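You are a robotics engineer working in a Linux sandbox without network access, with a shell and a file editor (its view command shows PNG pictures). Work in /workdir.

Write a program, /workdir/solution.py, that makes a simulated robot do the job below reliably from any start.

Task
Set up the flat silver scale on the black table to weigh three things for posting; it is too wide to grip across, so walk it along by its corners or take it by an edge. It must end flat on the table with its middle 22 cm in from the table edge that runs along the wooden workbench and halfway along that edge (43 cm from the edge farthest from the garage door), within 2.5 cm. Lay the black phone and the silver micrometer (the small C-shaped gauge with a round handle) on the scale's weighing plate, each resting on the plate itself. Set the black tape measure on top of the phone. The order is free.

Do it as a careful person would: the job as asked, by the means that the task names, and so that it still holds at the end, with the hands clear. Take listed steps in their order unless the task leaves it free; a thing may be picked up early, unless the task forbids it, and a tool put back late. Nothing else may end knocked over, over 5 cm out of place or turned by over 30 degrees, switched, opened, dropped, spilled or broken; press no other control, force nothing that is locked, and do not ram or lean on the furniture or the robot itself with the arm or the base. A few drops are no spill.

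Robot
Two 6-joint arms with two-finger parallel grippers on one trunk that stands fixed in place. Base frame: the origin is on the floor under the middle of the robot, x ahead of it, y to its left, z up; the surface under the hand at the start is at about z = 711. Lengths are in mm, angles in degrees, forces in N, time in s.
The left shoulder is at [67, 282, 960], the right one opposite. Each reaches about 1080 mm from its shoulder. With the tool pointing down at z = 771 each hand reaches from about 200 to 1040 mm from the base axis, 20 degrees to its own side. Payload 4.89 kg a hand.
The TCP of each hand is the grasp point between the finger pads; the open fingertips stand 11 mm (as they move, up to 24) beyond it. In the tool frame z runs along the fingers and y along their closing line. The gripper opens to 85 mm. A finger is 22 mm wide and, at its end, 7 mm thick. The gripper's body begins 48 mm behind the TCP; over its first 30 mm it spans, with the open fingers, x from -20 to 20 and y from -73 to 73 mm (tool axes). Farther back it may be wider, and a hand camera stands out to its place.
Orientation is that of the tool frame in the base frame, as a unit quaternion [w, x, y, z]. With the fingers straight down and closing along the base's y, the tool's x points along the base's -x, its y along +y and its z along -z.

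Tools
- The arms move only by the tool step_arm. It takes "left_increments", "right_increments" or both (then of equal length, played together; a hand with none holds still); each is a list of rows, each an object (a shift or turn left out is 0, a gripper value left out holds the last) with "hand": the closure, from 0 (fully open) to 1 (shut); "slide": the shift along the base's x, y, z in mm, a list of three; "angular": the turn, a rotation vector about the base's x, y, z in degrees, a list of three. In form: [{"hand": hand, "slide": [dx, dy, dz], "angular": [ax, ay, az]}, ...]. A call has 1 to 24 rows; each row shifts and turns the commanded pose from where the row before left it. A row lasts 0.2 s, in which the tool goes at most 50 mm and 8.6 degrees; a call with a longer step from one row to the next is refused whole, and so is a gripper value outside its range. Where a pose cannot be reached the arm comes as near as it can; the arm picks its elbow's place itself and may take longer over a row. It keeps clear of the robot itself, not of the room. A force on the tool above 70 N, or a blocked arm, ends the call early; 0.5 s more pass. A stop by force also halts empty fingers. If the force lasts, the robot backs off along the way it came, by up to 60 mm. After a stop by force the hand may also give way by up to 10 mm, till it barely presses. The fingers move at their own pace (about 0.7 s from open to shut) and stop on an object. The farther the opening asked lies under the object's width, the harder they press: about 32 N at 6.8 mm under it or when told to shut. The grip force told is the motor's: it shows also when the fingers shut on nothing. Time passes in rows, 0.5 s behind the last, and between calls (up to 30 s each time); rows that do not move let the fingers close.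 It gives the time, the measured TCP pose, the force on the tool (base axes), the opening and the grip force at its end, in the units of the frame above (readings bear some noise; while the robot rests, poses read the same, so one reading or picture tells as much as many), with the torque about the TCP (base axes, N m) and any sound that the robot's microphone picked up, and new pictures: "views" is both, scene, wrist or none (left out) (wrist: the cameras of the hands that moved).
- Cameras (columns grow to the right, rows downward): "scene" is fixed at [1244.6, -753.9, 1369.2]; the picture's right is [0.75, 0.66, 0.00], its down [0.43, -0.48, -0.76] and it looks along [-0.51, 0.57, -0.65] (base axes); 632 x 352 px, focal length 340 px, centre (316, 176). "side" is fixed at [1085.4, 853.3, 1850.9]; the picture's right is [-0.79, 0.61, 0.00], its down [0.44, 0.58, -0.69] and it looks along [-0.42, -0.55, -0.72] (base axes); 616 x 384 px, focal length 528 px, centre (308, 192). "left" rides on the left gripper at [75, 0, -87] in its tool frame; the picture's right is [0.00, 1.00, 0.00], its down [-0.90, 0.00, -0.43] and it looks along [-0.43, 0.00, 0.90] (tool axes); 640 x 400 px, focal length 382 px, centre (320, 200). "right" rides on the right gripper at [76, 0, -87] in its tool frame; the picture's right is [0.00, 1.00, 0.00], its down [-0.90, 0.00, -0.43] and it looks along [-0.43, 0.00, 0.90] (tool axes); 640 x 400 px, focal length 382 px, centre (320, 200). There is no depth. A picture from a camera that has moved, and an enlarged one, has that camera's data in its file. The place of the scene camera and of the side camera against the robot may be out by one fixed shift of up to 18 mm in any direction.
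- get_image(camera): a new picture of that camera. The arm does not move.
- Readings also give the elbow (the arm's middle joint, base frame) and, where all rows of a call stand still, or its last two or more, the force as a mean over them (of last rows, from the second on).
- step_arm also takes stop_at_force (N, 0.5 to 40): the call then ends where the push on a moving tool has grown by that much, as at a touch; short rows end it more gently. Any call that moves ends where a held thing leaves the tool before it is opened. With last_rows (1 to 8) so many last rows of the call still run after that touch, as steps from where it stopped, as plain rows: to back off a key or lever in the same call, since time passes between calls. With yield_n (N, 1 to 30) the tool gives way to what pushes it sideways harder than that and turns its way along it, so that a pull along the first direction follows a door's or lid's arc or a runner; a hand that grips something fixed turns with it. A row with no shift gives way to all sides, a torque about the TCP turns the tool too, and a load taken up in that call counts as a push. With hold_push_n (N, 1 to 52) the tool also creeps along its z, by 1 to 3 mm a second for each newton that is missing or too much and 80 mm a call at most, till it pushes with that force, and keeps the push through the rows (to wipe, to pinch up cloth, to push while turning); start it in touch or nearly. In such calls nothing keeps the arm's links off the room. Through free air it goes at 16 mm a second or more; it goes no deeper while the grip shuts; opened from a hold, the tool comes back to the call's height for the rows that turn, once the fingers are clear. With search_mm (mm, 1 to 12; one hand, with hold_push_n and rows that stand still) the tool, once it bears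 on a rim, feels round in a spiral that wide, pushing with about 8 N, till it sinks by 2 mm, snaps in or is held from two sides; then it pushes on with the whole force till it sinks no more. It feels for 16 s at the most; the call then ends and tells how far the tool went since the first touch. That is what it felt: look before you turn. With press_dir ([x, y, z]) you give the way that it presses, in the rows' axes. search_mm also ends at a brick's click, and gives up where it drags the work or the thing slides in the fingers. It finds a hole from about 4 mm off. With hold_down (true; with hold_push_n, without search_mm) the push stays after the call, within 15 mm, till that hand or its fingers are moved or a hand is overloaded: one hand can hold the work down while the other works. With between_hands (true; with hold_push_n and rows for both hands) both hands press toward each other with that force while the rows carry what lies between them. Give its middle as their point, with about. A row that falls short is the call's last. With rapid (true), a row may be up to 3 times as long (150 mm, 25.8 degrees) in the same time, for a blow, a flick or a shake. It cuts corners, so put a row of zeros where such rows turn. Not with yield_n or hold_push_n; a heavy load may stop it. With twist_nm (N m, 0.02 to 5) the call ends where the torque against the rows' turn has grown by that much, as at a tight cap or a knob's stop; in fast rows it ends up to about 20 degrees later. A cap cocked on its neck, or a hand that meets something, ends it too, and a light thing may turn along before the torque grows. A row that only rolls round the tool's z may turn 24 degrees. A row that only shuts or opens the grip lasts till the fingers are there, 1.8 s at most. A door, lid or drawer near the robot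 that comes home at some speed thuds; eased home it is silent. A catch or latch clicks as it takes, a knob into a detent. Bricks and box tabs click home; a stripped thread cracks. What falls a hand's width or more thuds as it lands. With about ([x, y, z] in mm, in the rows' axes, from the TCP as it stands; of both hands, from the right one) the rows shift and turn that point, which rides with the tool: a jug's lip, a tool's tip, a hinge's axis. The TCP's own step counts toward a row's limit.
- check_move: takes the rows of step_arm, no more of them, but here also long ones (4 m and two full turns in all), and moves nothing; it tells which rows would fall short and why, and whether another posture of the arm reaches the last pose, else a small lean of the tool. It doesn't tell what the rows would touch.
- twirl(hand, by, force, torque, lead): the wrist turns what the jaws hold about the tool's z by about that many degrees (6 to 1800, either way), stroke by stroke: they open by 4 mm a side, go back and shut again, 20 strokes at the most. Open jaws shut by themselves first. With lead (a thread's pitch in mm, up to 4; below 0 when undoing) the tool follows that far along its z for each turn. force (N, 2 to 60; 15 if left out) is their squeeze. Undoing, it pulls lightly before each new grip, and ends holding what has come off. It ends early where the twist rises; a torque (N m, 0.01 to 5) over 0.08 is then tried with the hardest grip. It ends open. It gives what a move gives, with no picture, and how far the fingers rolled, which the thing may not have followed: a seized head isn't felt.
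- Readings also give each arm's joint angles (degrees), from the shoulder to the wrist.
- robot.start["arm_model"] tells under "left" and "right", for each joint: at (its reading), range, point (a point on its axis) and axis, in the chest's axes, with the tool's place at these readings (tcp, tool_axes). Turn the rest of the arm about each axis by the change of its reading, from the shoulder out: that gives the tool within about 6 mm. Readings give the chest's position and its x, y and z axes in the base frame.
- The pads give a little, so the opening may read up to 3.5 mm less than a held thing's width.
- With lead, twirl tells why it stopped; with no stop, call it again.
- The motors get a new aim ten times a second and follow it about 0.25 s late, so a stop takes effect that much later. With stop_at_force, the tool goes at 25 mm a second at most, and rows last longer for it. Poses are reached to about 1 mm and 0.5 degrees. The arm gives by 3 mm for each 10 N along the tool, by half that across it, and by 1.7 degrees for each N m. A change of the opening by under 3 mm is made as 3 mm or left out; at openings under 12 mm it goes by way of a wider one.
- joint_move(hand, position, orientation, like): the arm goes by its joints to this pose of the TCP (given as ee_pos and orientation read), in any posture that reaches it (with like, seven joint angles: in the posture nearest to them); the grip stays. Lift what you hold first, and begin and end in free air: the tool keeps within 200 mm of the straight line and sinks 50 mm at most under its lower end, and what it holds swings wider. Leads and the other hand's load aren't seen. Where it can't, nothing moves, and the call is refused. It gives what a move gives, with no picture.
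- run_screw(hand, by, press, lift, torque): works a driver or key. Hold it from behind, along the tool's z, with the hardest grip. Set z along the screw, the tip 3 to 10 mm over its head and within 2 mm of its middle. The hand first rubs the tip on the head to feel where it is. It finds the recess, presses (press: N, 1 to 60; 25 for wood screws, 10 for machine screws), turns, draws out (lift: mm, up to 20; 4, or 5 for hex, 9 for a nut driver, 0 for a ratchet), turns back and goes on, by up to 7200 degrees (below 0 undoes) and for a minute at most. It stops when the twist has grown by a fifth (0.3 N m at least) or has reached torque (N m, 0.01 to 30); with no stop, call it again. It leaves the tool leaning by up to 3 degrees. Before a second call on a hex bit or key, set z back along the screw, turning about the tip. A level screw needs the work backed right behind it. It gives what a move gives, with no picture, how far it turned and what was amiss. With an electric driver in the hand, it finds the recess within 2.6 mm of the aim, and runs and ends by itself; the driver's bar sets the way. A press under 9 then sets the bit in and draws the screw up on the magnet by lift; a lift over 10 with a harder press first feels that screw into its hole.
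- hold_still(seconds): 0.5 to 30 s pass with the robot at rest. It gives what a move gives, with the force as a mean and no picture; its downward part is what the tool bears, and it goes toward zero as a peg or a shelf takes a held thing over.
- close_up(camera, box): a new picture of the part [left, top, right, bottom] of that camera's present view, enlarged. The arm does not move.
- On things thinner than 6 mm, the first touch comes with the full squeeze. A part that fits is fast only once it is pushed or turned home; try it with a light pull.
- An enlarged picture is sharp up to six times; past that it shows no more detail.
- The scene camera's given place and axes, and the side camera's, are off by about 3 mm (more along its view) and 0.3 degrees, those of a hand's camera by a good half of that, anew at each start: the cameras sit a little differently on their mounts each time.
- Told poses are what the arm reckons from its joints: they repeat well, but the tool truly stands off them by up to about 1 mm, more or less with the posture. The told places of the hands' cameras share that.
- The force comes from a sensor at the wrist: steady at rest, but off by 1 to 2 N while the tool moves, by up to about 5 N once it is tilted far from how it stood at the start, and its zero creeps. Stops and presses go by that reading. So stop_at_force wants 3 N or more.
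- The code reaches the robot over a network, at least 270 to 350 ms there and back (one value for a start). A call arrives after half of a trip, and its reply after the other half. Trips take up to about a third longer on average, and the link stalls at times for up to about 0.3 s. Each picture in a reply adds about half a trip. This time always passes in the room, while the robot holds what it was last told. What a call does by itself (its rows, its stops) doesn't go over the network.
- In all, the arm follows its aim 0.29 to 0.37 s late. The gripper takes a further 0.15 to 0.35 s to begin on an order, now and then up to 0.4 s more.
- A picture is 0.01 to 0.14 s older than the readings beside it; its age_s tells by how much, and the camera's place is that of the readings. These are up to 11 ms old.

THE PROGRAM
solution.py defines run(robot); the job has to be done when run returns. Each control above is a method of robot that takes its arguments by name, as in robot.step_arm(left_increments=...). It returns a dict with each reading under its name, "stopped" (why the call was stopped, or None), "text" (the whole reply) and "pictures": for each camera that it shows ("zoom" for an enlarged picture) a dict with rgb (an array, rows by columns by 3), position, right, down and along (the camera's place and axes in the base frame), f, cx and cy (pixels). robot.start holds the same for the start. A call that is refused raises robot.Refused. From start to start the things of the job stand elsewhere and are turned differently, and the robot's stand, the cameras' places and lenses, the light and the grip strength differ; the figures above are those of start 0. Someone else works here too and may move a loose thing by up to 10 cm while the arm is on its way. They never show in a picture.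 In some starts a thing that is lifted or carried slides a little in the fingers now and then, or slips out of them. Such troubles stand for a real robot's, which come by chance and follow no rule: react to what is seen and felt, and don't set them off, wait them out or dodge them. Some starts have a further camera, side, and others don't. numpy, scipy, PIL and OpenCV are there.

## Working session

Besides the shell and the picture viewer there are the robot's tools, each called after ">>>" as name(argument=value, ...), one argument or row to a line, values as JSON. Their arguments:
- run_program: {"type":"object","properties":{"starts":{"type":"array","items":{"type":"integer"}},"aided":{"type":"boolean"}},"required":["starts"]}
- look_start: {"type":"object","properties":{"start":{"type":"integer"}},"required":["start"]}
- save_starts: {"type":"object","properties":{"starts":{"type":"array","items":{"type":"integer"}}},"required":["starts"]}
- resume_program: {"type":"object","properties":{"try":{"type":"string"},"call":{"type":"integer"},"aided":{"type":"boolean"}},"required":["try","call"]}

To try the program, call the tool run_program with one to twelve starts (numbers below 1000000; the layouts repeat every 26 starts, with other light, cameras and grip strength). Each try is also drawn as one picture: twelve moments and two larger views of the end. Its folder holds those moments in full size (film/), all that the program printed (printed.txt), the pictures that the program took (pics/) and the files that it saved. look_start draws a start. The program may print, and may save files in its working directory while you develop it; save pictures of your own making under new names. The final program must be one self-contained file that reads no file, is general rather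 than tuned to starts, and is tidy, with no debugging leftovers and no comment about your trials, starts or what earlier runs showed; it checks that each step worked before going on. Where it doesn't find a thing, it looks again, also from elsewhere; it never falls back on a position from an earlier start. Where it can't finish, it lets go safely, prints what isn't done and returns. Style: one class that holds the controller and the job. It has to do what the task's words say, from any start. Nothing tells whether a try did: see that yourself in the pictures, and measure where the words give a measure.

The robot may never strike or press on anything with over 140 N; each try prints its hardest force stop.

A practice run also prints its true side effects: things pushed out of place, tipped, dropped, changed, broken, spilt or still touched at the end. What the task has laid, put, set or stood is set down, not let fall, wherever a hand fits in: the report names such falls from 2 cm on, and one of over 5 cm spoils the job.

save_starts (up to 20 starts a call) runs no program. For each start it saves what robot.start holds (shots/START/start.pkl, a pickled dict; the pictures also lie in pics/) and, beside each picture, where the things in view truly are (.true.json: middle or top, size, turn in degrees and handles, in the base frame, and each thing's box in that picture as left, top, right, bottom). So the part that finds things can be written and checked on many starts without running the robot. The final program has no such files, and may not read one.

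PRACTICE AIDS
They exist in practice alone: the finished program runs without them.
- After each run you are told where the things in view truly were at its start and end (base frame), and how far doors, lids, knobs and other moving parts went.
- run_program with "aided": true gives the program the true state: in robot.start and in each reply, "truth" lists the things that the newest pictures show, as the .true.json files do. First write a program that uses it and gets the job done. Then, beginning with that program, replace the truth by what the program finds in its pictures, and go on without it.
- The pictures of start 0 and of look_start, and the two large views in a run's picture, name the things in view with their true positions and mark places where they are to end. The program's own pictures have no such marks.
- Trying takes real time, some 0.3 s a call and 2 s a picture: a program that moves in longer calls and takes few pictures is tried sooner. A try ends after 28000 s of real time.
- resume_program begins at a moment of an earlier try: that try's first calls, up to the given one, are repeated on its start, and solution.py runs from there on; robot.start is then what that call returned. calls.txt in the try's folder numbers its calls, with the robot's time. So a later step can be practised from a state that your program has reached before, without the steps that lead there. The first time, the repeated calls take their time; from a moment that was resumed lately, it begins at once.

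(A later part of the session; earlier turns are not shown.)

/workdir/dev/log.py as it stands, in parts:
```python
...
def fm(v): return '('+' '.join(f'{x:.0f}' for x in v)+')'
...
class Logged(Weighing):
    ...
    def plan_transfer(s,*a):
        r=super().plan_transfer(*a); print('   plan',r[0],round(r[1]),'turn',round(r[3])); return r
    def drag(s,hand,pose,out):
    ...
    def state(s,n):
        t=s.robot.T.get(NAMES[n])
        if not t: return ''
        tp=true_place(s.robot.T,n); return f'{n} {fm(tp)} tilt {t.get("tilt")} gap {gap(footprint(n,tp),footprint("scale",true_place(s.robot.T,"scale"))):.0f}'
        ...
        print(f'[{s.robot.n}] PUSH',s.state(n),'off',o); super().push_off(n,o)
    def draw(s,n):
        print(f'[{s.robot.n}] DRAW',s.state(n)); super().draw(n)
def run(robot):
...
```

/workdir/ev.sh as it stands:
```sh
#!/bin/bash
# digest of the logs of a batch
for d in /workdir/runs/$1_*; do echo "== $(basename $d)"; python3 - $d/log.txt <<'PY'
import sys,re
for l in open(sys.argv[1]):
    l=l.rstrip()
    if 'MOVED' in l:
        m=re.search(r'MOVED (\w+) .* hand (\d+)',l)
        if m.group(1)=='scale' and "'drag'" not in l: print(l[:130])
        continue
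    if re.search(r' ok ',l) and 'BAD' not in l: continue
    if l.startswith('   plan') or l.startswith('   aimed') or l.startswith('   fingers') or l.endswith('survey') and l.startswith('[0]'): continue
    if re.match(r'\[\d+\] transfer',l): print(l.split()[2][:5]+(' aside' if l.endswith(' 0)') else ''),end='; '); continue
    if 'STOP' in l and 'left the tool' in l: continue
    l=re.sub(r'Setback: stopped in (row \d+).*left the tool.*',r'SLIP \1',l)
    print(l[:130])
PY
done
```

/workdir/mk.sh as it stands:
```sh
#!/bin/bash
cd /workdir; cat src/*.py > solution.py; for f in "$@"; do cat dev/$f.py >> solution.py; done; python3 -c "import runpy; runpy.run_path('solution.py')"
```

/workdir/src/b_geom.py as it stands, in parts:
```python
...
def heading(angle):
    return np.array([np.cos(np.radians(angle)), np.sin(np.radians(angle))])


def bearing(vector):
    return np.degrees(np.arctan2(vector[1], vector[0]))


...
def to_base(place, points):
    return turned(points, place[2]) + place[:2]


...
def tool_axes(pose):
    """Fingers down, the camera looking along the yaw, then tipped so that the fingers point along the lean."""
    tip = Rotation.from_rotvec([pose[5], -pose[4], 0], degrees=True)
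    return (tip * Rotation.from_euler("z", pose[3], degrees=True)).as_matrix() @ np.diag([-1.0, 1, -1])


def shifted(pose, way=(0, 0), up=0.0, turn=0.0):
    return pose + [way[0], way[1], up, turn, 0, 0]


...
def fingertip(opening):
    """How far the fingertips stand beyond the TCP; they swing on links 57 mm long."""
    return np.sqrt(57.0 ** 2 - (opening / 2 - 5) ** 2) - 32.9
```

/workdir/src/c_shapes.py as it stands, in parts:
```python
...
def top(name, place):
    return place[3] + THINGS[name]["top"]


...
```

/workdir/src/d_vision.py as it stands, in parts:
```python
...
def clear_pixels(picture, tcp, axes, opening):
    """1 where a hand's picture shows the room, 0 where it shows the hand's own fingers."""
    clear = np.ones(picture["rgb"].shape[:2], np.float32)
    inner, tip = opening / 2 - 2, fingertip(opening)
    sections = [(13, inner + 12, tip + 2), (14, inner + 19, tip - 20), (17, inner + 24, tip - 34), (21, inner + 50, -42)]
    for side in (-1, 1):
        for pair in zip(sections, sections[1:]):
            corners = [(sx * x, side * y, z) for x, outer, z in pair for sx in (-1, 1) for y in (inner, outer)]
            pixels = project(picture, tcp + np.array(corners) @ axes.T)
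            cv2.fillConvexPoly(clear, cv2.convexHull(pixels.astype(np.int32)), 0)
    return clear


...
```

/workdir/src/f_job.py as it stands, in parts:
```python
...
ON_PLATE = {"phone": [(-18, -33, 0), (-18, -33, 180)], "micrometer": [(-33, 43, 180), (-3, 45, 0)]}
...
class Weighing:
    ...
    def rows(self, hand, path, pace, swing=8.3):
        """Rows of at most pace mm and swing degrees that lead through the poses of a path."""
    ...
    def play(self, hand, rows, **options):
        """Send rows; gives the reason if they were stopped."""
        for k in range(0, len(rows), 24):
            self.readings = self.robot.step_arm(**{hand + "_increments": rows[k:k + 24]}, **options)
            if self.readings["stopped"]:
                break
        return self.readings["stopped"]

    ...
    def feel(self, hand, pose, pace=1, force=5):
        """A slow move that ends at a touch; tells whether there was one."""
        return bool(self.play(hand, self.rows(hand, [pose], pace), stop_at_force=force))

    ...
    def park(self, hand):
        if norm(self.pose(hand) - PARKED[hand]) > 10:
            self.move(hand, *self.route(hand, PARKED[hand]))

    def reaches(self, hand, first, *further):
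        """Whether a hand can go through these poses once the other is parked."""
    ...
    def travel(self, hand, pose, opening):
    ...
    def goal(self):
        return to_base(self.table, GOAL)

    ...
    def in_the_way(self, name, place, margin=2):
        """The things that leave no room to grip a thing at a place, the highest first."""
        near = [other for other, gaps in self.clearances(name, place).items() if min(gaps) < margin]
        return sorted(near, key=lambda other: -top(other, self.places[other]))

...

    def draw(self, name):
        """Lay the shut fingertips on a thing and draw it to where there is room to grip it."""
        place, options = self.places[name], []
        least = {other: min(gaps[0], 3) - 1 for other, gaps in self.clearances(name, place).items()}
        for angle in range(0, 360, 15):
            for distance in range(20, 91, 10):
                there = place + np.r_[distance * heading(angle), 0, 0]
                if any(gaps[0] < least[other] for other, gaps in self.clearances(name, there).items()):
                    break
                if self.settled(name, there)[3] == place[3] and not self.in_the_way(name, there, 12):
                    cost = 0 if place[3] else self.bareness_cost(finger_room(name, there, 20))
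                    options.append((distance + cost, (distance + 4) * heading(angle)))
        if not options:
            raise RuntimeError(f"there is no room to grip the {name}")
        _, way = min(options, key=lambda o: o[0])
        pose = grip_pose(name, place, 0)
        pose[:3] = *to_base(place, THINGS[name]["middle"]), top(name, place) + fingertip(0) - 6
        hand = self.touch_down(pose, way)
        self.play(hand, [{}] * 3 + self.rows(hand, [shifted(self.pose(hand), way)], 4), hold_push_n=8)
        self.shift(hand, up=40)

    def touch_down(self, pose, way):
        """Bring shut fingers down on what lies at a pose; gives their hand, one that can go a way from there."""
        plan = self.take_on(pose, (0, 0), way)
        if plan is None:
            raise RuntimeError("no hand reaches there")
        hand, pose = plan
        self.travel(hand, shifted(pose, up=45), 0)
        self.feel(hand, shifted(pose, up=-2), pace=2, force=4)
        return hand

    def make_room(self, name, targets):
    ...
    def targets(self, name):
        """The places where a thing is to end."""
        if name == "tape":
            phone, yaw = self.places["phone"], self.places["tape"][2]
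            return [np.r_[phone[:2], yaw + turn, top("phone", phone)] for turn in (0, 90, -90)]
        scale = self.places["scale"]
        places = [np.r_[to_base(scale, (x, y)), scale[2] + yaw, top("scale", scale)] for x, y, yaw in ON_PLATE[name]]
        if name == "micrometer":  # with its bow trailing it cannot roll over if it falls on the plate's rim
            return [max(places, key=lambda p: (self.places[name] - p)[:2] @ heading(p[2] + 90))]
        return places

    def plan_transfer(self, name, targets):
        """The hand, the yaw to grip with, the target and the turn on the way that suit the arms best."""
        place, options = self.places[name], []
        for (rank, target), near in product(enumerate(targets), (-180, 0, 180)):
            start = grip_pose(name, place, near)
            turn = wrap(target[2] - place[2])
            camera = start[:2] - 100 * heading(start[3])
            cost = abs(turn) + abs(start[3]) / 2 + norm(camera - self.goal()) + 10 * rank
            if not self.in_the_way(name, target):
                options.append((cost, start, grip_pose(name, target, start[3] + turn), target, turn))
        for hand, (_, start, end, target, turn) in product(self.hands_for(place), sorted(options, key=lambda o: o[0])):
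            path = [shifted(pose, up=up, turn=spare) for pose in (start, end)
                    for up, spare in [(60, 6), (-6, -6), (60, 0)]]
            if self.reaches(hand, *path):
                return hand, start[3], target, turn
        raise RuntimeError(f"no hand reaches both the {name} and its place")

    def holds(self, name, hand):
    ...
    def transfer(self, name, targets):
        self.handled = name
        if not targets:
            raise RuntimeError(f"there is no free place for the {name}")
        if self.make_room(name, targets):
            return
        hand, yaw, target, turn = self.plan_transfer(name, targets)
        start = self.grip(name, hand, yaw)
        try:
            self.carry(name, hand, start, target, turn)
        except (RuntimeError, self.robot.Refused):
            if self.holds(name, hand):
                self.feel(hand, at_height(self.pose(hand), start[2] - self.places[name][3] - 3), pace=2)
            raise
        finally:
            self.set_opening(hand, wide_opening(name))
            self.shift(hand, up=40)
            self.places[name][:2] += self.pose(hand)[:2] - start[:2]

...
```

>>> run_program(
  starts=[33],
  aided=true,
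)

```text
start 33: the program ran to its end; ended at 62 s after 138 calls; force stops 0; side effects: none; picture: runs/022_start33/film.png
truly, at the start (base frame, mm): parts scale middle [936.0, 54.0, 720.0], turned 90.0 degrees; black card table top [716.0, -16.0, 711.0], turned 90.0 degrees; mobile phone middle [711.0, -35.0, 716.0], turned 104.0 degrees; parts scale pan top [918.0, 54.0, 729.0], turned 90.0 degrees; micrometer middle [322.0, 283.0, 718.0], turned 149.0 degrees; tape measure middle [597.0, -77.0, 728.0], turned 111.0 degrees; sway bar middle [868.0, -440.0, 757.0], turned 99.0 degrees; tape lock slide middle [624.0, -70.0, 725.0], slid to 0.0 (shut 0.0, open 6.0); tape hook middle [614.0, -55.0, 725.0], slid to -0.0 (shut 0.0, open 210.0); loom connector middle [928.0, -270.0, 802.0], turned to -1.1 degrees (shut -15.0, open 60.0); short bush bracket middle [427.0, -369.0, 780.0], turned to 0.0 degrees (shut 0.0, open 45.0); yellow square head middle [438.0, -140.0, 721.0], slid to -0.0 (shut -20.0, open 301.0); phone power key middle [744.0, -4.0, 717.0], slid to -0.0 (shut 0.0, open 1.0); square lock nut middle [429.0, -129.0, 724.0], turned to 180.0 degrees (shut 0.0, open 180.0); loom tail middle [973.0, -323.0, 800.0], turned to 0.0 degrees (shut -50.0, open 50.0); test supply middle [613.0, 590.0, 763.0], turned 90.0 degrees
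truly, at the end (base frame, mm): parts scale middle [936.0, 54.0, 720.0], turned 90.0 degrees; black card table top [716.0, -16.0, 711.0], turned 90.0 degrees; mobile phone middle [711.0, -35.0, 716.0], turned 104.0 degrees; parts scale pan top [918.0, 54.0, 729.0], turned 90.0 degrees; micrometer middle [322.0, 283.0, 718.0], turned 149.0 degrees; tape measure middle [597.0, -77.0, 728.0], turned 111.0 degrees; short bush bracket middle [427.0, -369.0, 780.0], turned to 0.0 degrees (shut 0.0, open 45.0); test supply plug middle [467.0, 720.0, 811.0], turned 90.0 degrees; far sway bar arm middle [334.0, -494.0, 753.0], turned to -0.1 degrees (shut 0.0, open 25.0); test supply middle [613.0, 590.0, 763.0], turned 90.0 degrees; blue bleed nipple cap middle [677.0, -420.0, 788.0], turned 99.0 degrees; micrometer spindle middle [329.0, 299.0, 718.0], slid to 2.0 (shut 0.0, open 25.0); micrometer thimble middle [370.0, 274.0, 720.0], turned to 1442.6 degrees (shut 0.0, open 18000.0); micrometer ratchet middle [394.0, 260.0, 721.0], turned to 0.0 degrees (shut 0.0, open 360.0); test supply power key middle [695.0, 626.0, 738.0], slid to -0.0 (shut 0.0, open 2.0); yellow square head middle [438.0, -140.0, 721.0], slid to -0.0 (shut -20.0, open 301.0)
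truly, parts that move: tape lock slide slides from 0 (shut) to 6 (open) mm: 0 at the start, 0 to 0 on the way, 0 at the end; tape hook slides from 0 (shut) to 210 (open) mm: -0 at the start, -0 to -0 on the way, -0 at the end; loom connector turns from -15 (shut) to 60 (open) degrees: -1.1 at the start, -1.1 to -1.1 on the way, -1.1 at the end; short bush bracket turns from 0 (shut) to 45 (open) degrees: 0 at the start, 0 to 0 on the way, 0 at the end; yellow square head slides from -20 (shut) to 301 (open) mm: -0 at the start, -0 to -0 on the way, -0 at the end; phone power key slides from 0 (shut) to 1 (open) mm: -0 at the start, -0 to -0 on the way, -0 at the end; square lock nut turns from 0 (shut) to 180 (open) degrees: 180 at the start, 180 to 180 on the way, 180 at the end; loom tail turns from -50 (shut) to 50 (open) degrees: 0 at the start, 0 to 0 on the way, 0 at the end
305 290 ...................
250 230 ...................
200 230 ...................
220 320 ...................
400 300 ....###########....
700 235 ...############....
700 110 ...############....
[array([715.57230487, 238.07728571,  -2.        ,  18.        ])] [] {'phone': (11.742042695598194, 30.926849571065958), 'tape': (255.44576663117294, 279.96859530235895)}
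[ 303.  289.   21. -121.    0.    0.] [ 736.  242.   39. -272.    0.    0.] 11 left hand would fall short: row 5, 8, 9, 10, 11 (row 5: the arm would meet the robot's body; short by 33.0 mm and 6.0 degrees; another posture of the arm reaches the last pose)
[303. 289.  21.  59.   0.   0.] [736. 242.  39. -92.   0.   0.] 11 left hand would fall short: row 5 (row 5: the arm would meet the robot's body; short by 30.0 mm and 6.0 degrees; another posture of the arm reaches the last pose)
[303. 289.  21. 239.   0.   0.] [736. 242.  39.  88.   0.   0.] 13 left hand would fall short: row 5, 6, 7, 8, 9, 10 (row 5: joint 6 at its end (1 is at the shoulder); short by 79.0 mm and 57.0 degrees; another posture of the arm reaches the last pose)
```

```bash
cd /workdir && for d in runs/020_* runs/021_* runs/0*_start7; do [ -f $d/log.txt ] && echo $(basename $d) $(grep -A1 "transfer micrometer" $d/log.txt | head -2 | cut -d']' -f2); done; cat > dev/x6.py <<'E'

def run(robot):
    j=Weighing(robot); j.park('right'); j.park('left')
    for hand in ('left','right'):
      for x,y in [(305,290),(340,290),(370,290),(250,230),(200,230),(220,320),(300,350),(300,150),(400,330),(700,235),(500,300),(700,330)]:
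        out=''
        for yaw in range(-240,241,40):
            p=np.array([x,y,15.,yaw,0,0]); out+='#' if j.reaches(hand,p,shifted(p,up=60)) else '.'
        print(hand,x,y,out)
E
./mk.sh x6
```

```text
020_start23 transfer micrometer (564 77 82 0) -> (517 251 82 0) plan right 172 turn 0
020_start26 transfer micrometer (337 310 110 0) -> (669 185 1 18) plan left 20 turn -109
020_start27 transfer micrometer (265 221 217 0) -> (614 182 359 18) plan left -53 turn 143
020_start28 transfer micrometer (486 324 117 0) -> (714 183 360 18) plan left 27 turn -117
020_start29 transfer micrometer (289 220 97 0) -> (666 183 -0 18) plan left 7 turn -98
020_start30 transfer micrometer (669 345 354 0) -> (669 232 -1 18) plan left 84 turn 5
020_start31 transfer micrometer (367 328 7 0) -> (661 194 -1 18) plan left 97 turn -9
020_start32 transfer micrometer (391 237 270 0) -> (669 191 0 18) plan left -180 turn 91
021_start33 transfer micrometer (322 284 150 0) -> (716 239 358 18) Setback: no hand reaches both the micrometer and its place
021_start34 transfer micrometer (449 216 93 0) -> (714 182 -1 18) plan left 3 turn -94
021_start35 transfer micrometer (496 262 118 0) -> (406 262 118 0) plan left -152 turn 0
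021_start36 transfer micrometer (403 225 357 0) -> (663 190 361 18) plan left 87 turn 4
021_start37 transfer micrometer (464 195 81 0) -> (379 280 81 0) plan left -9 turn 0
021_start38 transfer micrometer (349 314 159 0) -> (658 245 3 18) plan left 69 turn -157
015_start7 transfer micrometer (324 284 149 0) -> (692 234 536 18) plan right 59 turn 27
```

>>> run_program(
  starts=[33],
  aided=true,
)

```text
start 33: the program ran to its end; ended at 135 s after 314 calls; force stops 0; side effects: none; picture: runs/023_start33/film.png
truly, at the start (base frame, mm): parts scale middle [936.0, 54.0, 720.0], turned 90.0 degrees; black card table top [716.0, -16.0, 711.0], turned 90.0 degrees; mobile phone middle [711.0, -35.0, 716.0], turned 104.0 degrees; parts scale pan top [918.0, 54.0, 729.0], turned 90.0 degrees; micrometer middle [322.0, 283.0, 718.0], turned 149.0 degrees; tape measure middle [597.0, -77.0, 728.0], turned 111.0 degrees; sway bar middle [868.0, -440.0, 757.0], turned 99.0 degrees; tape lock slide middle [624.0, -70.0, 725.0], slid to 0.0 (shut 0.0, open 6.0); tape hook middle [614.0, -55.0, 725.0], slid to -0.0 (shut 0.0, open 210.0); loom connector middle [928.0, -270.0, 802.0], turned to -1.1 degrees (shut -15.0, open 60.0); short bush bracket middle [427.0, -369.0, 780.0], turned to 0.0 degrees (shut 0.0, open 45.0); yellow square head middle [438.0, -140.0, 721.0], slid to -0.0 (shut -20.0, open 301.0); phone power key middle [744.0, -4.0, 717.0], slid to -0.0 (shut 0.0, open 1.0); square lock nut middle [429.0, -129.0, 724.0], turned to 180.0 degrees (shut 0.0, open 180.0); loom tail middle [973.0, -323.0, 800.0], turned to 0.0 degrees (shut -50.0, open 50.0); test supply middle [613.0, 590.0, 763.0], turned 90.0 degrees
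truly, at the end (base frame, mm): parts scale middle [936.0, 54.0, 720.0], turned 90.0 degrees; black card table top [716.0, -16.0, 711.0], turned 90.0 degrees; mobile phone middle [711.0, -35.0, 716.0], turned 104.0 degrees; parts scale pan top [918.0, 54.0, 729.0], turned 90.0 degrees; micrometer middle [322.0, 283.0, 718.0], turned 149.0 degrees; tape measure middle [597.0, -77.0, 728.0], turned 111.0 degrees; short bush bracket middle [427.0, -369.0, 780.0], turned to 0.0 degrees (shut 0.0, open 45.0); test supply plug middle [467.0, 720.0, 811.0], turned 90.0 degrees; far sway bar arm middle [334.0, -494.0, 753.0], turned to -0.1 degrees (shut 0.0, open 25.0); test supply middle [613.0, 590.0, 763.0], turned 90.0 degrees; blue bleed nipple cap middle [677.0, -420.0, 788.0], turned 99.0 degrees; micrometer spindle middle [329.0, 299.0, 718.0], slid to 2.0 (shut 0.0, open 25.0); micrometer thimble middle [370.0, 274.0, 720.0], turned to 1442.6 degrees (shut 0.0, open 18000.0); micrometer ratchet middle [394.0, 260.0, 721.0], turned to 0.0 degrees (shut 0.0, open 360.0); test supply power key middle [695.0, 626.0, 738.0], slid to -0.0 (shut 0.0, open 2.0); yellow square head middle [438.0, -140.0, 721.0], slid to -0.0 (shut -20.0, open 301.0)
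truly, parts that move: tape lock slide slides from 0 (shut) to 6 (open) mm: 0 at the start, 0 to 0 on the way, 0 at the end; tape hook slides from 0 (shut) to 210 (open) mm: -0 at the start, -0 to -0 on the way, -0 at the end; loom connector turns from -15 (shut) to 60 (open) degrees: -1.1 at the start, -1.1 to -1.1 on the way, -1.1 at the end; short bush bracket turns from 0 (shut) to 45 (open) degrees: 0 at the start, 0 to 0 on the way, 0 at the end; yellow square head slides from -20 (shut) to 301 (open) mm: -0 at the start, -0 to -0 on the way, -0 at the end; phone power key slides from 0 (shut) to 1 (open) mm: -0 at the start, -0 to -0 on the way, -0 at the end; square lock nut turns from 0 (shut) to 180 (open) degrees: 180 at the start, 180 to 180 on the way, 180 at the end; loom tail turns from -50 (shut) to 50 (open) degrees: 0 at the start, 0 to 0 on the way, 0 at the end
left 305 290 .............
left 340 290 ..#########..
left 370 290 ..#########..
left 250 230 .............
left 200 230 .............
left 220 320 .............
left 300 350 .............
left 300 150 .#########...
left 400 330 ..#########..
left 700 235 ..#########..
left 500 300 ..#########..
left 700 330 ..#########..
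right 305 290 ....#..#####.
right 340 290 ....########.
right 370 290 ...#########.
right 250 230 .............
right 200 230 .............
right 220 320 .............
right 300 350 ....##..####.
right 300 150 ...#########.
right 400 330 ...#########.
right 700 235 ...#########.
right 500 300 ...#########.
right 700 330 .............
```

```bash
cd /workdir && python3 - <<'E'
p='src/f_job.py'; s=open(p).read()
def rep(a,b):
    global s
    assert s.count(a)==1,a
    s=s.replace(a,b)
rep('''        places = [np.r_[to_base(scale, (x, y)), scale[2] + yaw, top("scale", scale)] for x, y, yaw in ON_PLATE[name]]
        if name == "micrometer":  # with its bow trailing it cannot roll over if it falls on the plate's rim
            return [max(places, key=lambda p: (self.places[name] - p)[:2] @ heading(p[2] + 90))]
        return places
''','''        return [np.r_[to_base(scale, (x, y)), scale[2] + yaw, top("scale", scale)] for x, y, yaw in ON_PLATE[name]]
''')
rep('''        """The hand, the yaw to grip with, the target and the turn on the way that suit the arms best."""
''','''        """The hand, the yaw to grip with, the target and the turn that suit the arms best; None if out of reach."""
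''')
rep('''            if not self.in_the_way(name, target):
                options.append''','''            if name == "micrometer" and target[3] > 0 and (target - place)[:2] @ heading(target[2] + 90) > 0:
                cost += 400  # with its bow leading it may roll over if it falls on the plate's rim
            if not self.in_the_way(name, target):
                options.append''')
rep('''            path = [shifted(pose, up=up, turn=spare) for pose in (start, end)
                    for up, spare in [(60, 6), (-6, -6), (60, 0)]]
            if self.reaches(hand, *path):
                return hand, start[3], target, turn
        raise RuntimeError(f"no hand reaches both the {name} and its place")
''','''            pick, put = ([shifted(pose, up=up, turn=spare) for up, spare in [(60, 6), (-6, -6), (30, 0)]]
                         for pose in (start, end))
            if self.reaches(hand, *pick, shifted(pick[-1], turn=turn / 2), shifted(pick[-1], turn=turn), *put):
                return hand, start[3], target, turn
        return None
''')
rep('''        hand, yaw, target, turn = self.plan_transfer(name, targets)
''','''        plan = self.plan_transfer(name, targets)
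        if plan is None:
            return self.draw(name, inward=True)
        hand, yaw, target, turn = plan
''')
rep('''    def draw(self, name):
        """Lay the shut fingertips on a thing and draw it to where there is room to grip it."""''',
'''    def draw(self, name, inward=False):
        """Lay the shut fingertips on a thing and draw it to where there is room to grip it, or into reach."""''')
rep('''                    options.append((distance + cost, (distance + 4) * heading(angle)))''',
'''                    cost += distance + 3 * inward * norm(there[:2] - self.goal())
                    options.append((cost, (distance + 4) * heading(angle)))''')
rep('''        self.play(hand, [{}] * 3 + self.rows(hand, [shifted(self.pose(hand), way)], 4), hold_push_n=8)
''','''        rows = [{}] * 3 + self.rows(hand, [shifted(self.pose(hand), way)], 5)
        self.play(hand, rows, hold_push_n=8, press_dir=[0, 0, -1])
''')
rep('''        plan = self.take_on(pose, (0, 0), way)
        if plan is None:
            raise RuntimeError("no hand reaches there")
        hand, pose = plan
        self.travel(hand, shifted(pose, up=45), 0)
        self.feel(hand, shifted(pose, up=-2), pace=2, force=4)
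        return hand
''','''        for lean in (0, 15, 30):
            leaning = np.r_[pose[:4], lean * heading(bearing(pose[:2] - self.goal()))]
            leaning[:2] -= fingertip(0) * tool_axes(leaning)[:2, 2]
            plan = self.take_on(leaning, (0, 0), way)
            if plan is not None:
                hand, leaning = plan
                self.travel(hand, shifted(leaning, up=45), 0)
                self.feel(hand, shifted(leaning, up=-2), pace=2, force=4)
                return hand
        raise RuntimeError("no hand reaches there")
''')
open(p,'w').write(s)
p='dev/log.py'; s=open(p).read()
rep("print('   plan',r[0],round(r[1]),'turn',round(r[3])); return r","print('   plan',r[0],round(r[1]),'turn',round(r[3])) if r else print('NO PLAN'); return r")
rep('''    def draw(s,n):
        print(f'[{s.robot.n}] DRAW',s.state(n)); super().draw(n)''','''    def draw(s,n,**k):
        print(f'[{s.robot.n}] DRAW',k or '',s.state(n)); super().draw(n,**k); print('    drawn',s.state(n))''')
open(p,'w').write(s)
E
cat > dev/x7.py <<'E'

# forced "out of reach": first plan of each thing refused, fingers made to lean
class Inject(Logged):
    left={'phone':1,'micrometer':2,'tape':1}
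    def plan_transfer(s,n,t):
        if s.left[n]: s.left[n]-=1; s.least=30 if s.left[n] else 15+15*(n=='tape'); return None
        return super().plan_transfer(n,t)
    least=0
    def take_on(s,pose,*w):
        if sys._getframe(1).f_code.co_name=='touch_down' and norm(pose[4:])<s.least-1: return None
        r=super().take_on(pose,*w); s.least=0; print('   take',r and (r[0],fm(r[1]))); return r
Logged=Inject
E
./mk.sh log x7
```

```text
(no output)
```

>>> run_program(
  starts=[33,39,27],
  aided=true,
)

```text
start 33: the program ran to its end; ended at 644 s after 320 calls; force stops 0; side effects: none; picture: runs/024_start33/film.png
truly, at the start (base frame, mm): parts scale middle [936.0, 54.0, 720.0], turned 90.0 degrees; black card table top [716.0, -16.0, 711.0], turned 90.0 degrees; mobile phone middle [711.0, -35.0, 716.0], turned 104.0 degrees; parts scale pan top [918.0, 54.0, 729.0], turned 90.0 degrees; micrometer middle [322.0, 283.0, 718.0], turned 149.0 degrees; tape measure middle [597.0, -77.0, 728.0], turned 111.0 degrees; sway bar middle [868.0, -440.0, 757.0], turned 99.0 degrees; tape lock slide middle [624.0, -70.0, 725.0], slid to 0.0 (shut 0.0, open 6.0); tape hook middle [614.0, -55.0, 725.0], slid to -0.0 (shut 0.0, open 210.0); loom connector middle [928.0, -270.0, 802.0], turned to -1.1 degrees (shut -15.0, open 60.0); short bush bracket middle [427.0, -369.0, 780.0], turned to 0.0 degrees (shut 0.0, open 45.0); yellow square head middle [438.0, -140.0, 721.0], slid to -0.0 (shut -20.0, open 301.0); phone power key middle [744.0, -4.0, 717.0], slid to -0.0 (shut 0.0, open 1.0); square lock nut middle [429.0, -129.0, 724.0], turned to 180.0 degrees (shut 0.0, open 180.0); loom tail middle [973.0, -323.0, 800.0], turned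 to 0.0 degrees (shut -50.0, open 50.0); test supply middle [613.0, 590.0, 763.0], turned 90.0 degrees
truly, at the end (base frame, mm): parts scale middle [717.0, 193.0, 720.0], turned 88.0 degrees; black card table top [716.0, -16.0, 711.0], turned 90.0 degrees; mobile phone middle [699.0, 162.0, 734.0], turned 178.0 degrees; parts scale pan top [699.0, 194.0, 729.0], turned 88.0 degrees; micrometer middle [716.0, 240.0, 736.0], turned -1.0 degrees; tape measure middle [699.0, 165.0, 756.0], turned 108.0 degrees; short bush bracket middle [427.0, -369.0, 780.0], turned to 0.0 degrees (shut 0.0, open 45.0); test supply plug middle [467.0, 720.0, 811.0], turned 90.0 degrees; far sway bar arm middle [334.0, -494.0, 753.0], turned to -0.1 degrees (shut 0.0, open 25.0); test supply middle [613.0, 590.0, 763.0], turned 90.0 degrees; blue bleed nipple cap middle [677.0, -420.0, 788.0], turned 99.0 degrees; test supply power key middle [695.0, 626.0, 738.0], slid to -0.0 (shut 0.0, open 2.0); yellow square head middle [438.0, -140.0, 721.0], slid to -0.0 (shut -20.0, open 301.0); square lock nut middle [429.0, -129.0, 724.0], turned to 180.0 degrees (shut 0.0, open 180.0)
truly, parts that move: tape lock slide slides from 0 (shut) to 6 (open) mm: 0 at the start, 0 to 0 on the way, 0 at the end; tape hook slides from 0 (shut) to 210 (open) mm: -0 at the start, -0 to -0 on the way, -0 at the end; loom connector turns from -15 (shut) to 60 (open) degrees: -1.1 at the start, -1.1 to -1.1 on the way, -1.1 at the end; short bush bracket turns from 0 (shut) to 45 (open) degrees: 0 at the start, 0 to 0 on the way, 0 at the end; yellow square head slides from -20 (shut) to 301 (open) mm: -0 at the start, -0 to -0 on the way, -0 at the end; phone power key slides from 0 (shut) to 1 (open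) mm: -0 at the start, -0 to -0 on the way, -0 at the end; square lock nut turns from 0 (shut) to 180 (open) degrees: 180 at the start, 180 to 180 on the way, 180 at the end; loom tail turns from -50 (shut) to 50 (open) degrees: 0 at the start, 0 to 0 on the way, 0 at the end

start 39: the program ran to its end; ended at 463 s after 239 calls; force stops 0; side effects: none; picture: runs/024_start39/film.png
truly, at the start (base frame, mm): parts scale middle [714.0, 283.0, 720.0], turned 90.0 degrees; black card table top [616.0, -66.0, 711.0], turned 90.0 degrees; mobile phone middle [525.0, -50.0, 716.0], turned -22.0 degrees; parts scale pan top [696.0, 283.0, 729.0], turned 90.0 degrees; micrometer middle [417.0, 230.0, 718.0], turned 172.0 degrees; tape measure middle [485.0, -198.0, 728.0], turned 42.0 degrees; red test probe middle [750.0, 497.0, 722.0], turned -90.0 degrees; test supply power key middle [595.0, 576.0, 738.0], slid to -0.0 (shut 0.0, open 2.0); test supply middle [513.0, 540.0, 763.0], turned 90.0 degrees; parts scale tare button middle [800.0, 338.0, 730.0], slid to -0.0 (shut 0.0, open 2.0); two-core probe lead middle [682.0, 658.0, 714.0]; loom connector middle [828.0, -320.0, 802.0], turned to -1.1 degrees (shut -15.0, open 60.0); caliper slider middle [903.0, -146.0, 719.0], slid to 55.0 (shut 0.0, open 150.0); sway bar middle [769.0, -490.0, 757.0], turned 99.0 degrees; dial caliper middle [921.0, -154.0, 714.0], turned 10.0 degrees; micrometer ratchet middle [492.0, 237.0, 721.0], turned to 0.0 degrees (shut 0.0, open 360.0)
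truly, at the end (base frame, mm): parts scale middle [617.0, 149.0, 720.0], turned 89.0 degrees; black card table top [616.0, -66.0, 711.0], turned 90.0 degrees; mobile phone middle [599.0, 117.0, 734.0], turned -1.0 degrees; parts scale pan top [599.0, 149.0, 729.0], turned 89.0 degrees; micrometer middle [585.0, 193.0, 736.0], turned 180.0 degrees; tape measure middle [600.0, 119.0, 756.0], turned 43.0 degrees; test supply plug middle [367.0, 670.0, 811.0], turned 90.0 degrees; short bush bracket middle [327.0, -419.0, 780.0], turned to 0.0 degrees (shut 0.0, open 45.0); test supply middle [513.0, 540.0, 763.0], turned 90.0 degrees; blue bleed nipple cap middle [577.0, -470.0, 788.0], turned 99.0 degrees; test supply power key middle [595.0, 576.0, 738.0], slid to -0.0 (shut 0.0, open 2.0); far sway bar arm middle [234.0, -543.0, 753.0], turned to -0.1 degrees (shut 0.0, open 25.0); yellow square head middle [338.0, -191.0, 721.0], slid to 0.0 (shut -20.0, open 301.0); sway bar middle [769.0, -490.0, 757.0], turned 99.0 degrees; square lock nut middle [329.0, -180.0, 724.0], turned to 180.0 degrees (shut 0.0, open 180.0)
truly, parts that move: test supply power key slides from 0 (shut) to 2 (open) mm: -0 at the start, -0 to -0 on the way, -0 at the end; parts scale tare button slides from 0 (shut) to 2 (open) mm: -0 at the start, -0 to -0 on the way, -0 at the end; loom connector turns from -15 (shut) to 60 (open) degrees: -1.1 at the start, -1.1 to -1.1 on the way, -1.1 at the end; caliper slider slides from 0 (shut) to 150 (open) mm: 55 at the start, 55 to 55 on the way, 55 at the end; micrometer ratchet turns from 0 (shut) to 360 (open) degrees: 0 at the start, 0 to 0 on the way, 0 at the end; short bush bracket turns from 0 (shut) to 45 (open) degrees: 0 at the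 start, 0 to 0 on the way, 0 at the end; micrometer thimble turns from 0 (shut) to 18000 (open) degrees: 1441.2 at the start, 1440.2 to 1556.3 on the way, 1556.2 at the end; far sway bar arm turns from 0 (shut) to 25 (open) degrees: -0.1 at the start, -0.1 to -0.1 on the way, -0.1 at the end

start 27: the program ran to its end; ended at 533 s after 282 calls; force stops 0; side effects: none; picture: runs/024_start27/film.png
truly, at the start (base frame, mm): parts scale middle [887.0, 31.0, 720.0], turned 90.0 degrees; black card table top [616.0, -66.0, 711.0], turned 90.0 degrees; mobile phone middle [675.0, -46.0, 716.0], turned -14.0 degrees; parts scale pan top [869.0, 31.0, 729.0], turned 90.0 degrees; micrometer middle [267.0, 224.0, 718.0], turned -143.0 degrees; tape measure middle [468.0, -24.0, 728.0], turned -66.0 degrees; red test probe middle [750.0, 497.0, 722.0], turned -90.0 degrees; test supply middle [513.0, 540.0, 763.0], turned 90.0 degrees; test supply power key middle [595.0, 576.0, 738.0], slid to -0.0 (shut 0.0, open 2.0); phone volume key middle [638.0, -77.0, 717.0], slid to -0.0 (shut 0.0, open 1.0); phone power key middle [687.0, -89.0, 717.0], slid to -0.0 (shut 0.0, open 1.0); loom connector middle [828.0, -320.0, 802.0], turned to -1.1 degrees (shut -15.0, open 60.0); sway bar middle [769.0, -490.0, 757.0], turned 99.0 degrees; yellow square head middle [338.0, -190.0, 721.0], slid to -0.0 (shut -20.0, open 301.0); two-core probe lead middle [682.0, 658.0, 714.0]; loom tail middle [873.0, -372.0, 800.0], turned to 0.0 degrees (shut -50.0, open 50.0)
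truly, at the end (base frame, mm): parts scale middle [617.0, 140.0, 720.0], turned 89.0 degrees; black card table top [616.0, -66.0, 711.0], turned 90.0 degrees; mobile phone middle [597.0, 104.0, 734.0], turned -2.0 degrees; parts scale pan top [599.0, 140.0, 729.0], turned 89.0 degrees; micrometer middle [585.0, 181.0, 736.0], turned 179.0 degrees; tape measure middle [596.0, 102.0, 756.0], turned -64.0 degrees; test supply plug middle [367.0, 670.0, 811.0], turned 90.0 degrees; short bush bracket middle [327.0, -419.0, 780.0], turned to 0.0 degrees (shut 0.0, open 45.0); test supply middle [513.0, 540.0, 763.0], turned 90.0 degrees; blue bleed nipple cap middle [577.0, -470.0, 788.0], turned 99.0 degrees; test supply cord middle [397.0, 643.0, 731.0]; test supply power key middle [595.0, 576.0, 738.0], slid to -0.0 (shut 0.0, open 2.0); far sway bar arm middle [234.0, -543.0, 753.0], turned to -0.1 degrees (shut 0.0, open 25.0); yellow square head middle [327.0, -199.0, 721.0], slid to 0.0 (shut -20.0, open 301.0); sway bar middle [769.0, -490.0, 757.0], turned 99.0 degrees
truly, parts that move: test supply power key slides from 0 (shut) to 2 (open) mm: -0 at the start, -0 to -0 on the way, -0 at the end; phone volume key slides from 0 (shut) to 1 (open) mm: -0 at the start, -0 to -0 on the way, -0 at the end; phone power key slides from 0 (shut) to 1 (open) mm: -0 at the start, -0 to -0 on the way, -0 at the end; loom connector turns from -15 (shut) to 60 (open) degrees: -1.1 at the start, -1.1 to -1.1 on the way, -1.1 at the end; yellow square head slides from -20 (shut) to 301 (open) mm: -0 at the start, -0 to -0 on the way, 0 at the end; loom tail turns from -50 (shut) to 50 (open) degrees: 0 at the start, 0 to 0 on the way, 0 at the end; short bush bracket turns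 from 0 (shut) to 45 (open) degrees: 0 at the start, 0 to 0 on the way, 0 at the end; far sway bar arm turns from 0 (shut) to 25 (open) degrees: -0.1 at the start, -0.1 to -0.1 on the way, -0.1 at the end
```

```bash
cd /workdir && ./ev.sh 024 | cut -c1-140 | head -80
```

```text
== 024_start27
   take ('left', '(772 74 32 -90 35 0)')
phone aside; [47] DRAW {'inward': True} phone (675 -45 -14 0) tilt 0 gap 19
   take ('right', '(671 -39 29 -14 4 -14)')
    drawn phone (637 29 -4 0) tilt 0 gap 60
   take ('left', '(772 74 32 -90 35 0)')
phone aside;    take ('left', '(772 74 32 -90 35 0)')
[86] drag left (772 74 32 -90 35 0) way (-271 111)
phone; SLIP row 14
micro; [136] DRAW {'inward': True} micrometer (267 224 -143 0) tilt 3 gap 196
   take ('left', '(273 230 36 -53 -29 7)')
    drawn micrometer (356 199 -125 0) tilt 3 gap 127
micro; [147] DRAW {'inward': True} micrometer (356 199 -125 0) tilt 3 gap 127
   take ('left', '(353 205 36 -36 -15 3)')
    drawn micrometer (447 174 -119 0) tilt 3 gap 38
micro; SLIP row 4
micro; tape; [211] DRAW {'inward': True} tape (468 -24 -66 0) tilt 0 gap 61
   take ('right', '(474 -13 51 21 -20 -22)')
    drawn tape (532 -23 -66 0) tilt 0 gap 46
tape; SLIP row 4
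tape; Done.
table err (-1.7 -1.5 0.0 0.0) real 328 cpu 35
== 024_start33
   take ('left', '(822 115 32 -90 35 0)')
phone aside; [90] DRAW {'inward': True} phone (710 -35 104 0) tilt 0 gap 78
   take ('right', '(710 -28 29 -76 -0 -15)')
    drawn phone (762 45 122 0) tilt 0 gap -7
   take ('left', '(822 115 32 -90 35 0)')
phone aside; [103] PUSH phone (762 45 122 0) tilt 0 gap -7 off scale
   take ('right', '(845 4 42 -90 0 0)')
[116] DRAW  phone (762 45 122 0) tilt 0 gap -7
   take ('left', '(761 46 29 -58 0 0)')
    drawn phone (731 99 122 0) tilt 0 gap 24
   take ('left', '(822 115 32 -90 35 0)')
phone aside;   [138] #20 aim phone MISS 0.35 (746 169 123 0) err (0.1 -3.5 0.1 0.0) BAD
Setback: the phone is not where it was
   take ('left', '(822 115 32 -90 35 0)')
phone aside;    take ('left', '(822 115 32 -90 35 0)')
[175] drag left (822 115 32 -90 35 0) way (-222 141)
phone; micro; [225] DRAW {'inward': True} micrometer (322 283 149 -1) tilt 3 gap 205
   take ('left', '(343 289 36 60 -29 7)')
    drawn micrometer (411 307 148 0) tilt 2 gap 119
micro; [236] DRAW {'inward': True} micrometer (411 307 148 0) tilt 2 gap 119
   take ('left', '(426 314 36 58 -14 6)')
    drawn micrometer (492 260 148 0) tilt 2 gap 35
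micro; tape; [276] DRAW {'inward': True} tape (597 -77 111 0) tilt 0 gap 150
   take ('right', '(600 -67 51 21 -12 -28)')
    drawn tape (631 -17 111 0) tilt 0 gap 89
tape; Done.
table err (-1.7 2.3 0.1 0.0) real 402 cpu 45
== 024_start39
   take ('right', '(654 195 32 0 -0 35)')
[88] drag right (654 195 32 0 -0 35) way (-100 -139)
phone; [113] DRAW {'inward': True} phone (525 -49 -22 0) tilt 0 gap 67
   take ('right', '(526 -44 29 -22 -6 -14)')
    drawn phone (570 -4 -22 0) tilt 0 gap 10
phone; micro; [151] DRAW {'inward': True} micrometer (417 230 172 0) tilt 3 gap 12
   take ('left', '(433 237 36 82 -27 14)')
    drawn micrometer (405 190 171 0) tilt 3 gap 19
micro; [162] DRAW {'inward': True} micrometer (405 190 171 0) tilt 3 gap 19
   take ('left', '(417 200 36 81 -14 4)')
    drawn micrometer (411 167 170 0) tilt 3 gap 13
micro; tape; [199] DRAW {'inward': True} tape (485 -198 42 0) tilt 0 gap 229
   take ('right', '(486 -188 51 -50 -11 -28)')
    drawn tape (472 -150 42 0) tilt 0 gap 184
tape; Done.
table err (-1.9 1.0 0.1 0.0) real 287 cpu 39
```

View /workdir/runs/024_start27/film.png

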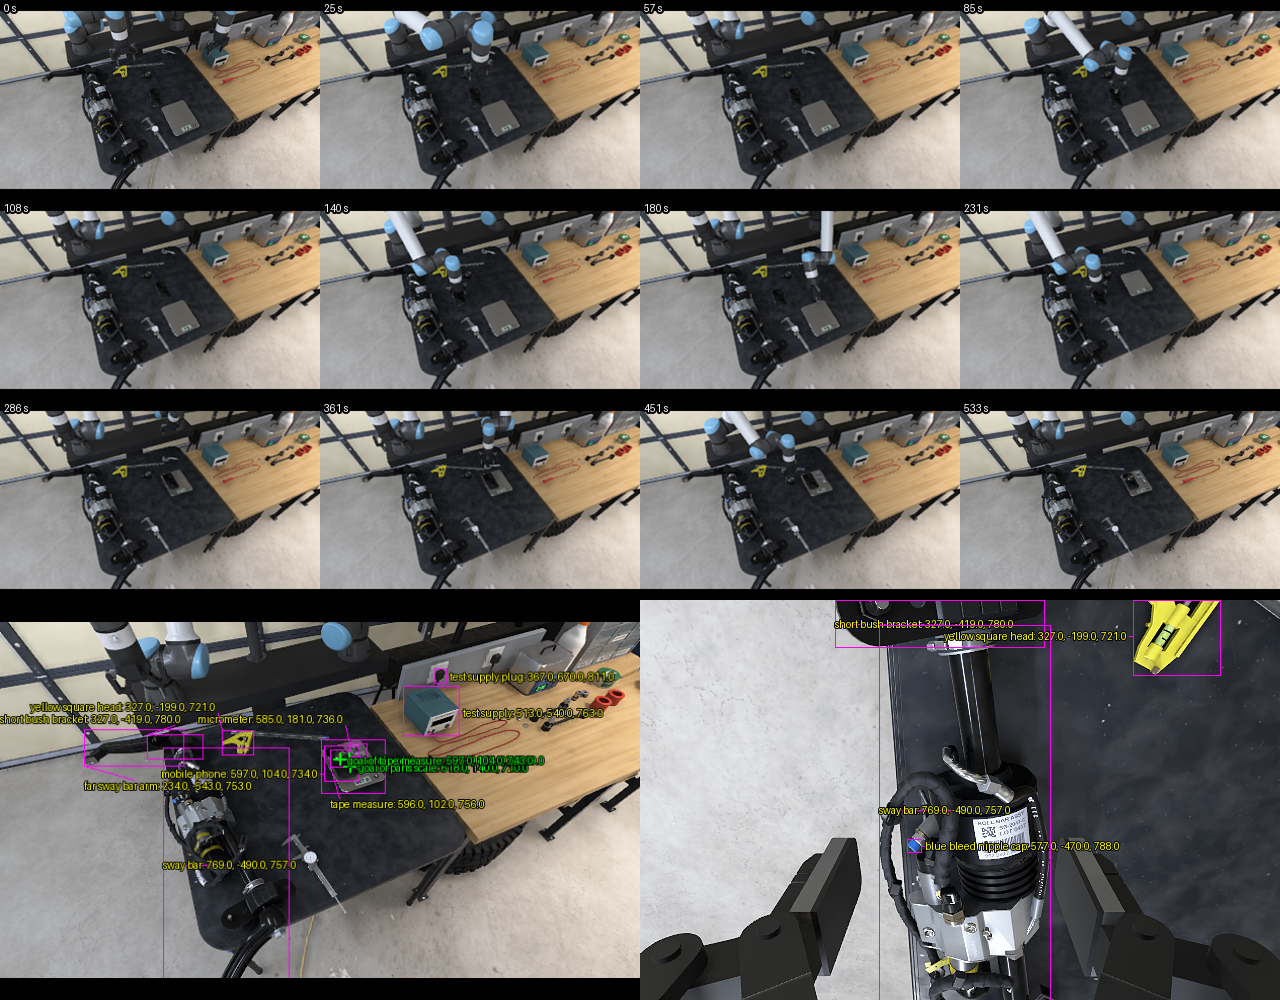

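```bash
cd /workdir && ./mk.sh && awk 'length>120{print FILENAME": "FNR": "length}' src/*.py; python3 -m pyflakes solution.py 2>&1 | head; grep -n "truth\|open(\|pickle" solution.py; wc -l solution.py; sed -n '/def draw/,/def make_room/p;/def targets/,/def holds/p' src/f_job.py
```

```text
src/d_vision.py: 21: 121
python3.13: No module named pyflakes
890 solution.py
    def draw(self, name, inward=False):
        """Lay the shut fingertips on a thing and draw it to where there is room to grip it, or into reach."""
        place, options = self.places[name], []
        least = {other: min(gaps[0], 3) - 1 for other, gaps in self.clearances(name, place).items()}
        for angle in range(0, 360, 15):
            for distance in range(20, 91, 10):
                there = place + np.r_[distance * heading(angle), 0, 0]
                if any(gaps[0] < least[other] for other, gaps in self.clearances(name, there).items()):
                    break
                if self.settled(name, there)[3] == place[3] and not self.in_the_way(name, there, 12):
                    cost = 0 if place[3] else self.bareness_cost(finger_room(name, there, 20))
                    cost += distance + 3 * inward * norm(there[:2] - self.goal())
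                    options.append((cost, (distance + 4) * heading(angle)))
        if not options:
            raise RuntimeError(f"there is no room to grip the {name}")
        _, way = min(options, key=lambda o: o[0])
        pose = grip_pose(name, place, 0)
        pose[:3] = *to_base(place, THINGS[name]["middle"]), top(name, place) + fingertip(0) - 6
        hand = self.touch_down(pose, way)
        rows = [{}] * 3 + self.rows(hand, [shifted(self.pose(hand), way)], 5)
        self.play(hand, rows, hold_push_n=8, press_dir=[0, 0, -1])
        self.shift(hand, up=40)

    def touch_down(self, pose, way):
        """Bring shut fingers down on what lies at a pose; gives their hand, one that can go a way from there."""
        for lean in (0, 15, 30):
            leaning = np.r_[pose[:4], lean * heading(bearing(pose[:2] - self.goal()))]
            leaning[:2] -= fingertip(0) * tool_axes(leaning)[:2, 2]
            plan = self.take_on(leaning, (0, 0), way)
            if plan is not None:
                hand, leaning = plan
                self.travel(hand, shifted(leaning, up=45), 0)
                self.feel(hand, shifted(leaning, up=-2), pace=2, force=4)
                return hand
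        raise RuntimeError("no hand reaches there")

    def make_room(self, name, targets):
    def targets(self, name):
        """The places where a thing is to end."""
        if name == "tape":
            phone, yaw = self.places["phone"], self.places["tape"][2]
            return [np.r_[phone[:2], yaw + turn, top("phone", phone)] for turn in (0, 90, -90)]
        scale = self.places["scale"]
        return [np.r_[to_base(scale, (x, y)), scale[2] + yaw, top("scale", scale)] for x, y, yaw in ON_PLATE[name]]

    def plan_transfer(self, name, targets):
        """The hand, the yaw to grip with, the target and the turn that suit the arms best; None if out of reach."""
        place, options = self.places[name], []
        for (rank, target), near in product(enumerate(targets), (-180, 0, 180)):
            start = grip_pose(name, place, near)
            turn = wrap(target[2] - place[2])
            camera = start[:2] - 100 * heading(start[3])
            cost = abs(turn) + abs(start[3]) / 2 + norm(camera - self.goal()) + 10 * rank
            if name == "micrometer" and target[3] > 0 and (target - place)[:2] @ heading(target[2] + 90) > 0:
                cost += 400  # with its bow leading it may roll over if it falls on the plate's rim
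            if not self.in_the_way(name, target):
                options.append((cost, start, grip_pose(name, target, start[3] + turn), target, turn))
        for hand, (_, start, end, target, turn) in product(self.hands_for(place), sorted(options, key=lambda o: o[0])):
            pick, put = ([shifted(pose, up=up, turn=spare) for up, spare in [(60, 6), (-6, -6), (30, 0)]]
                         for pose in (start, end))
            if self.reaches(hand, *pick, shifted(pick[-1], turn=turn / 2), shifted(pick[-1], turn=turn), *put):
                return hand, start[3], target, turn
        return None

    def holds(self, name, hand):
```

```bash
cd /workdir && python3 - <<'E'
p='src/d_vision.py'; s=open(p).read()
a="""    sections = [(13, inner + 12, tip + 2), (14, inner + 19, tip - 20), (17, inner + 24, tip - 34), (21, inner + 50, -42)]
"""
b="""    sections = [(13, 12, tip + 2), (14, 19, tip - 20), (17, 24, tip - 34), (21, 50, -42)]  # half width, thickness, z
"""
assert a in s; s=s.replace(a,b)
a="[(sx * x, side * y, z) for x, outer, z in pair for sx in (-1, 1) for y in (inner, outer)]"
b="[(sx * x, side * (inner + y), z) for x, thick, z in pair for sx in (-1, 1) for y in (0, thick)]"
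assert a in s; s=s.replace(a,b)
open(p,'w').write(s)
E
./mk.sh && awk 'length>120{print FNR": "length}' solution.py; cp solution.py old/final_a.py
cat > dev/judge.py <<'E'
# reads "truly, at the end" lines on stdin is not possible; placeholder
E
rm dev/judge.py; ls runs/024_start27 | head -20
```

```text
calls.txt
film
film.png
log.txt
pics
printed.txt
shots.pkl
solution.py
track.pkl
```

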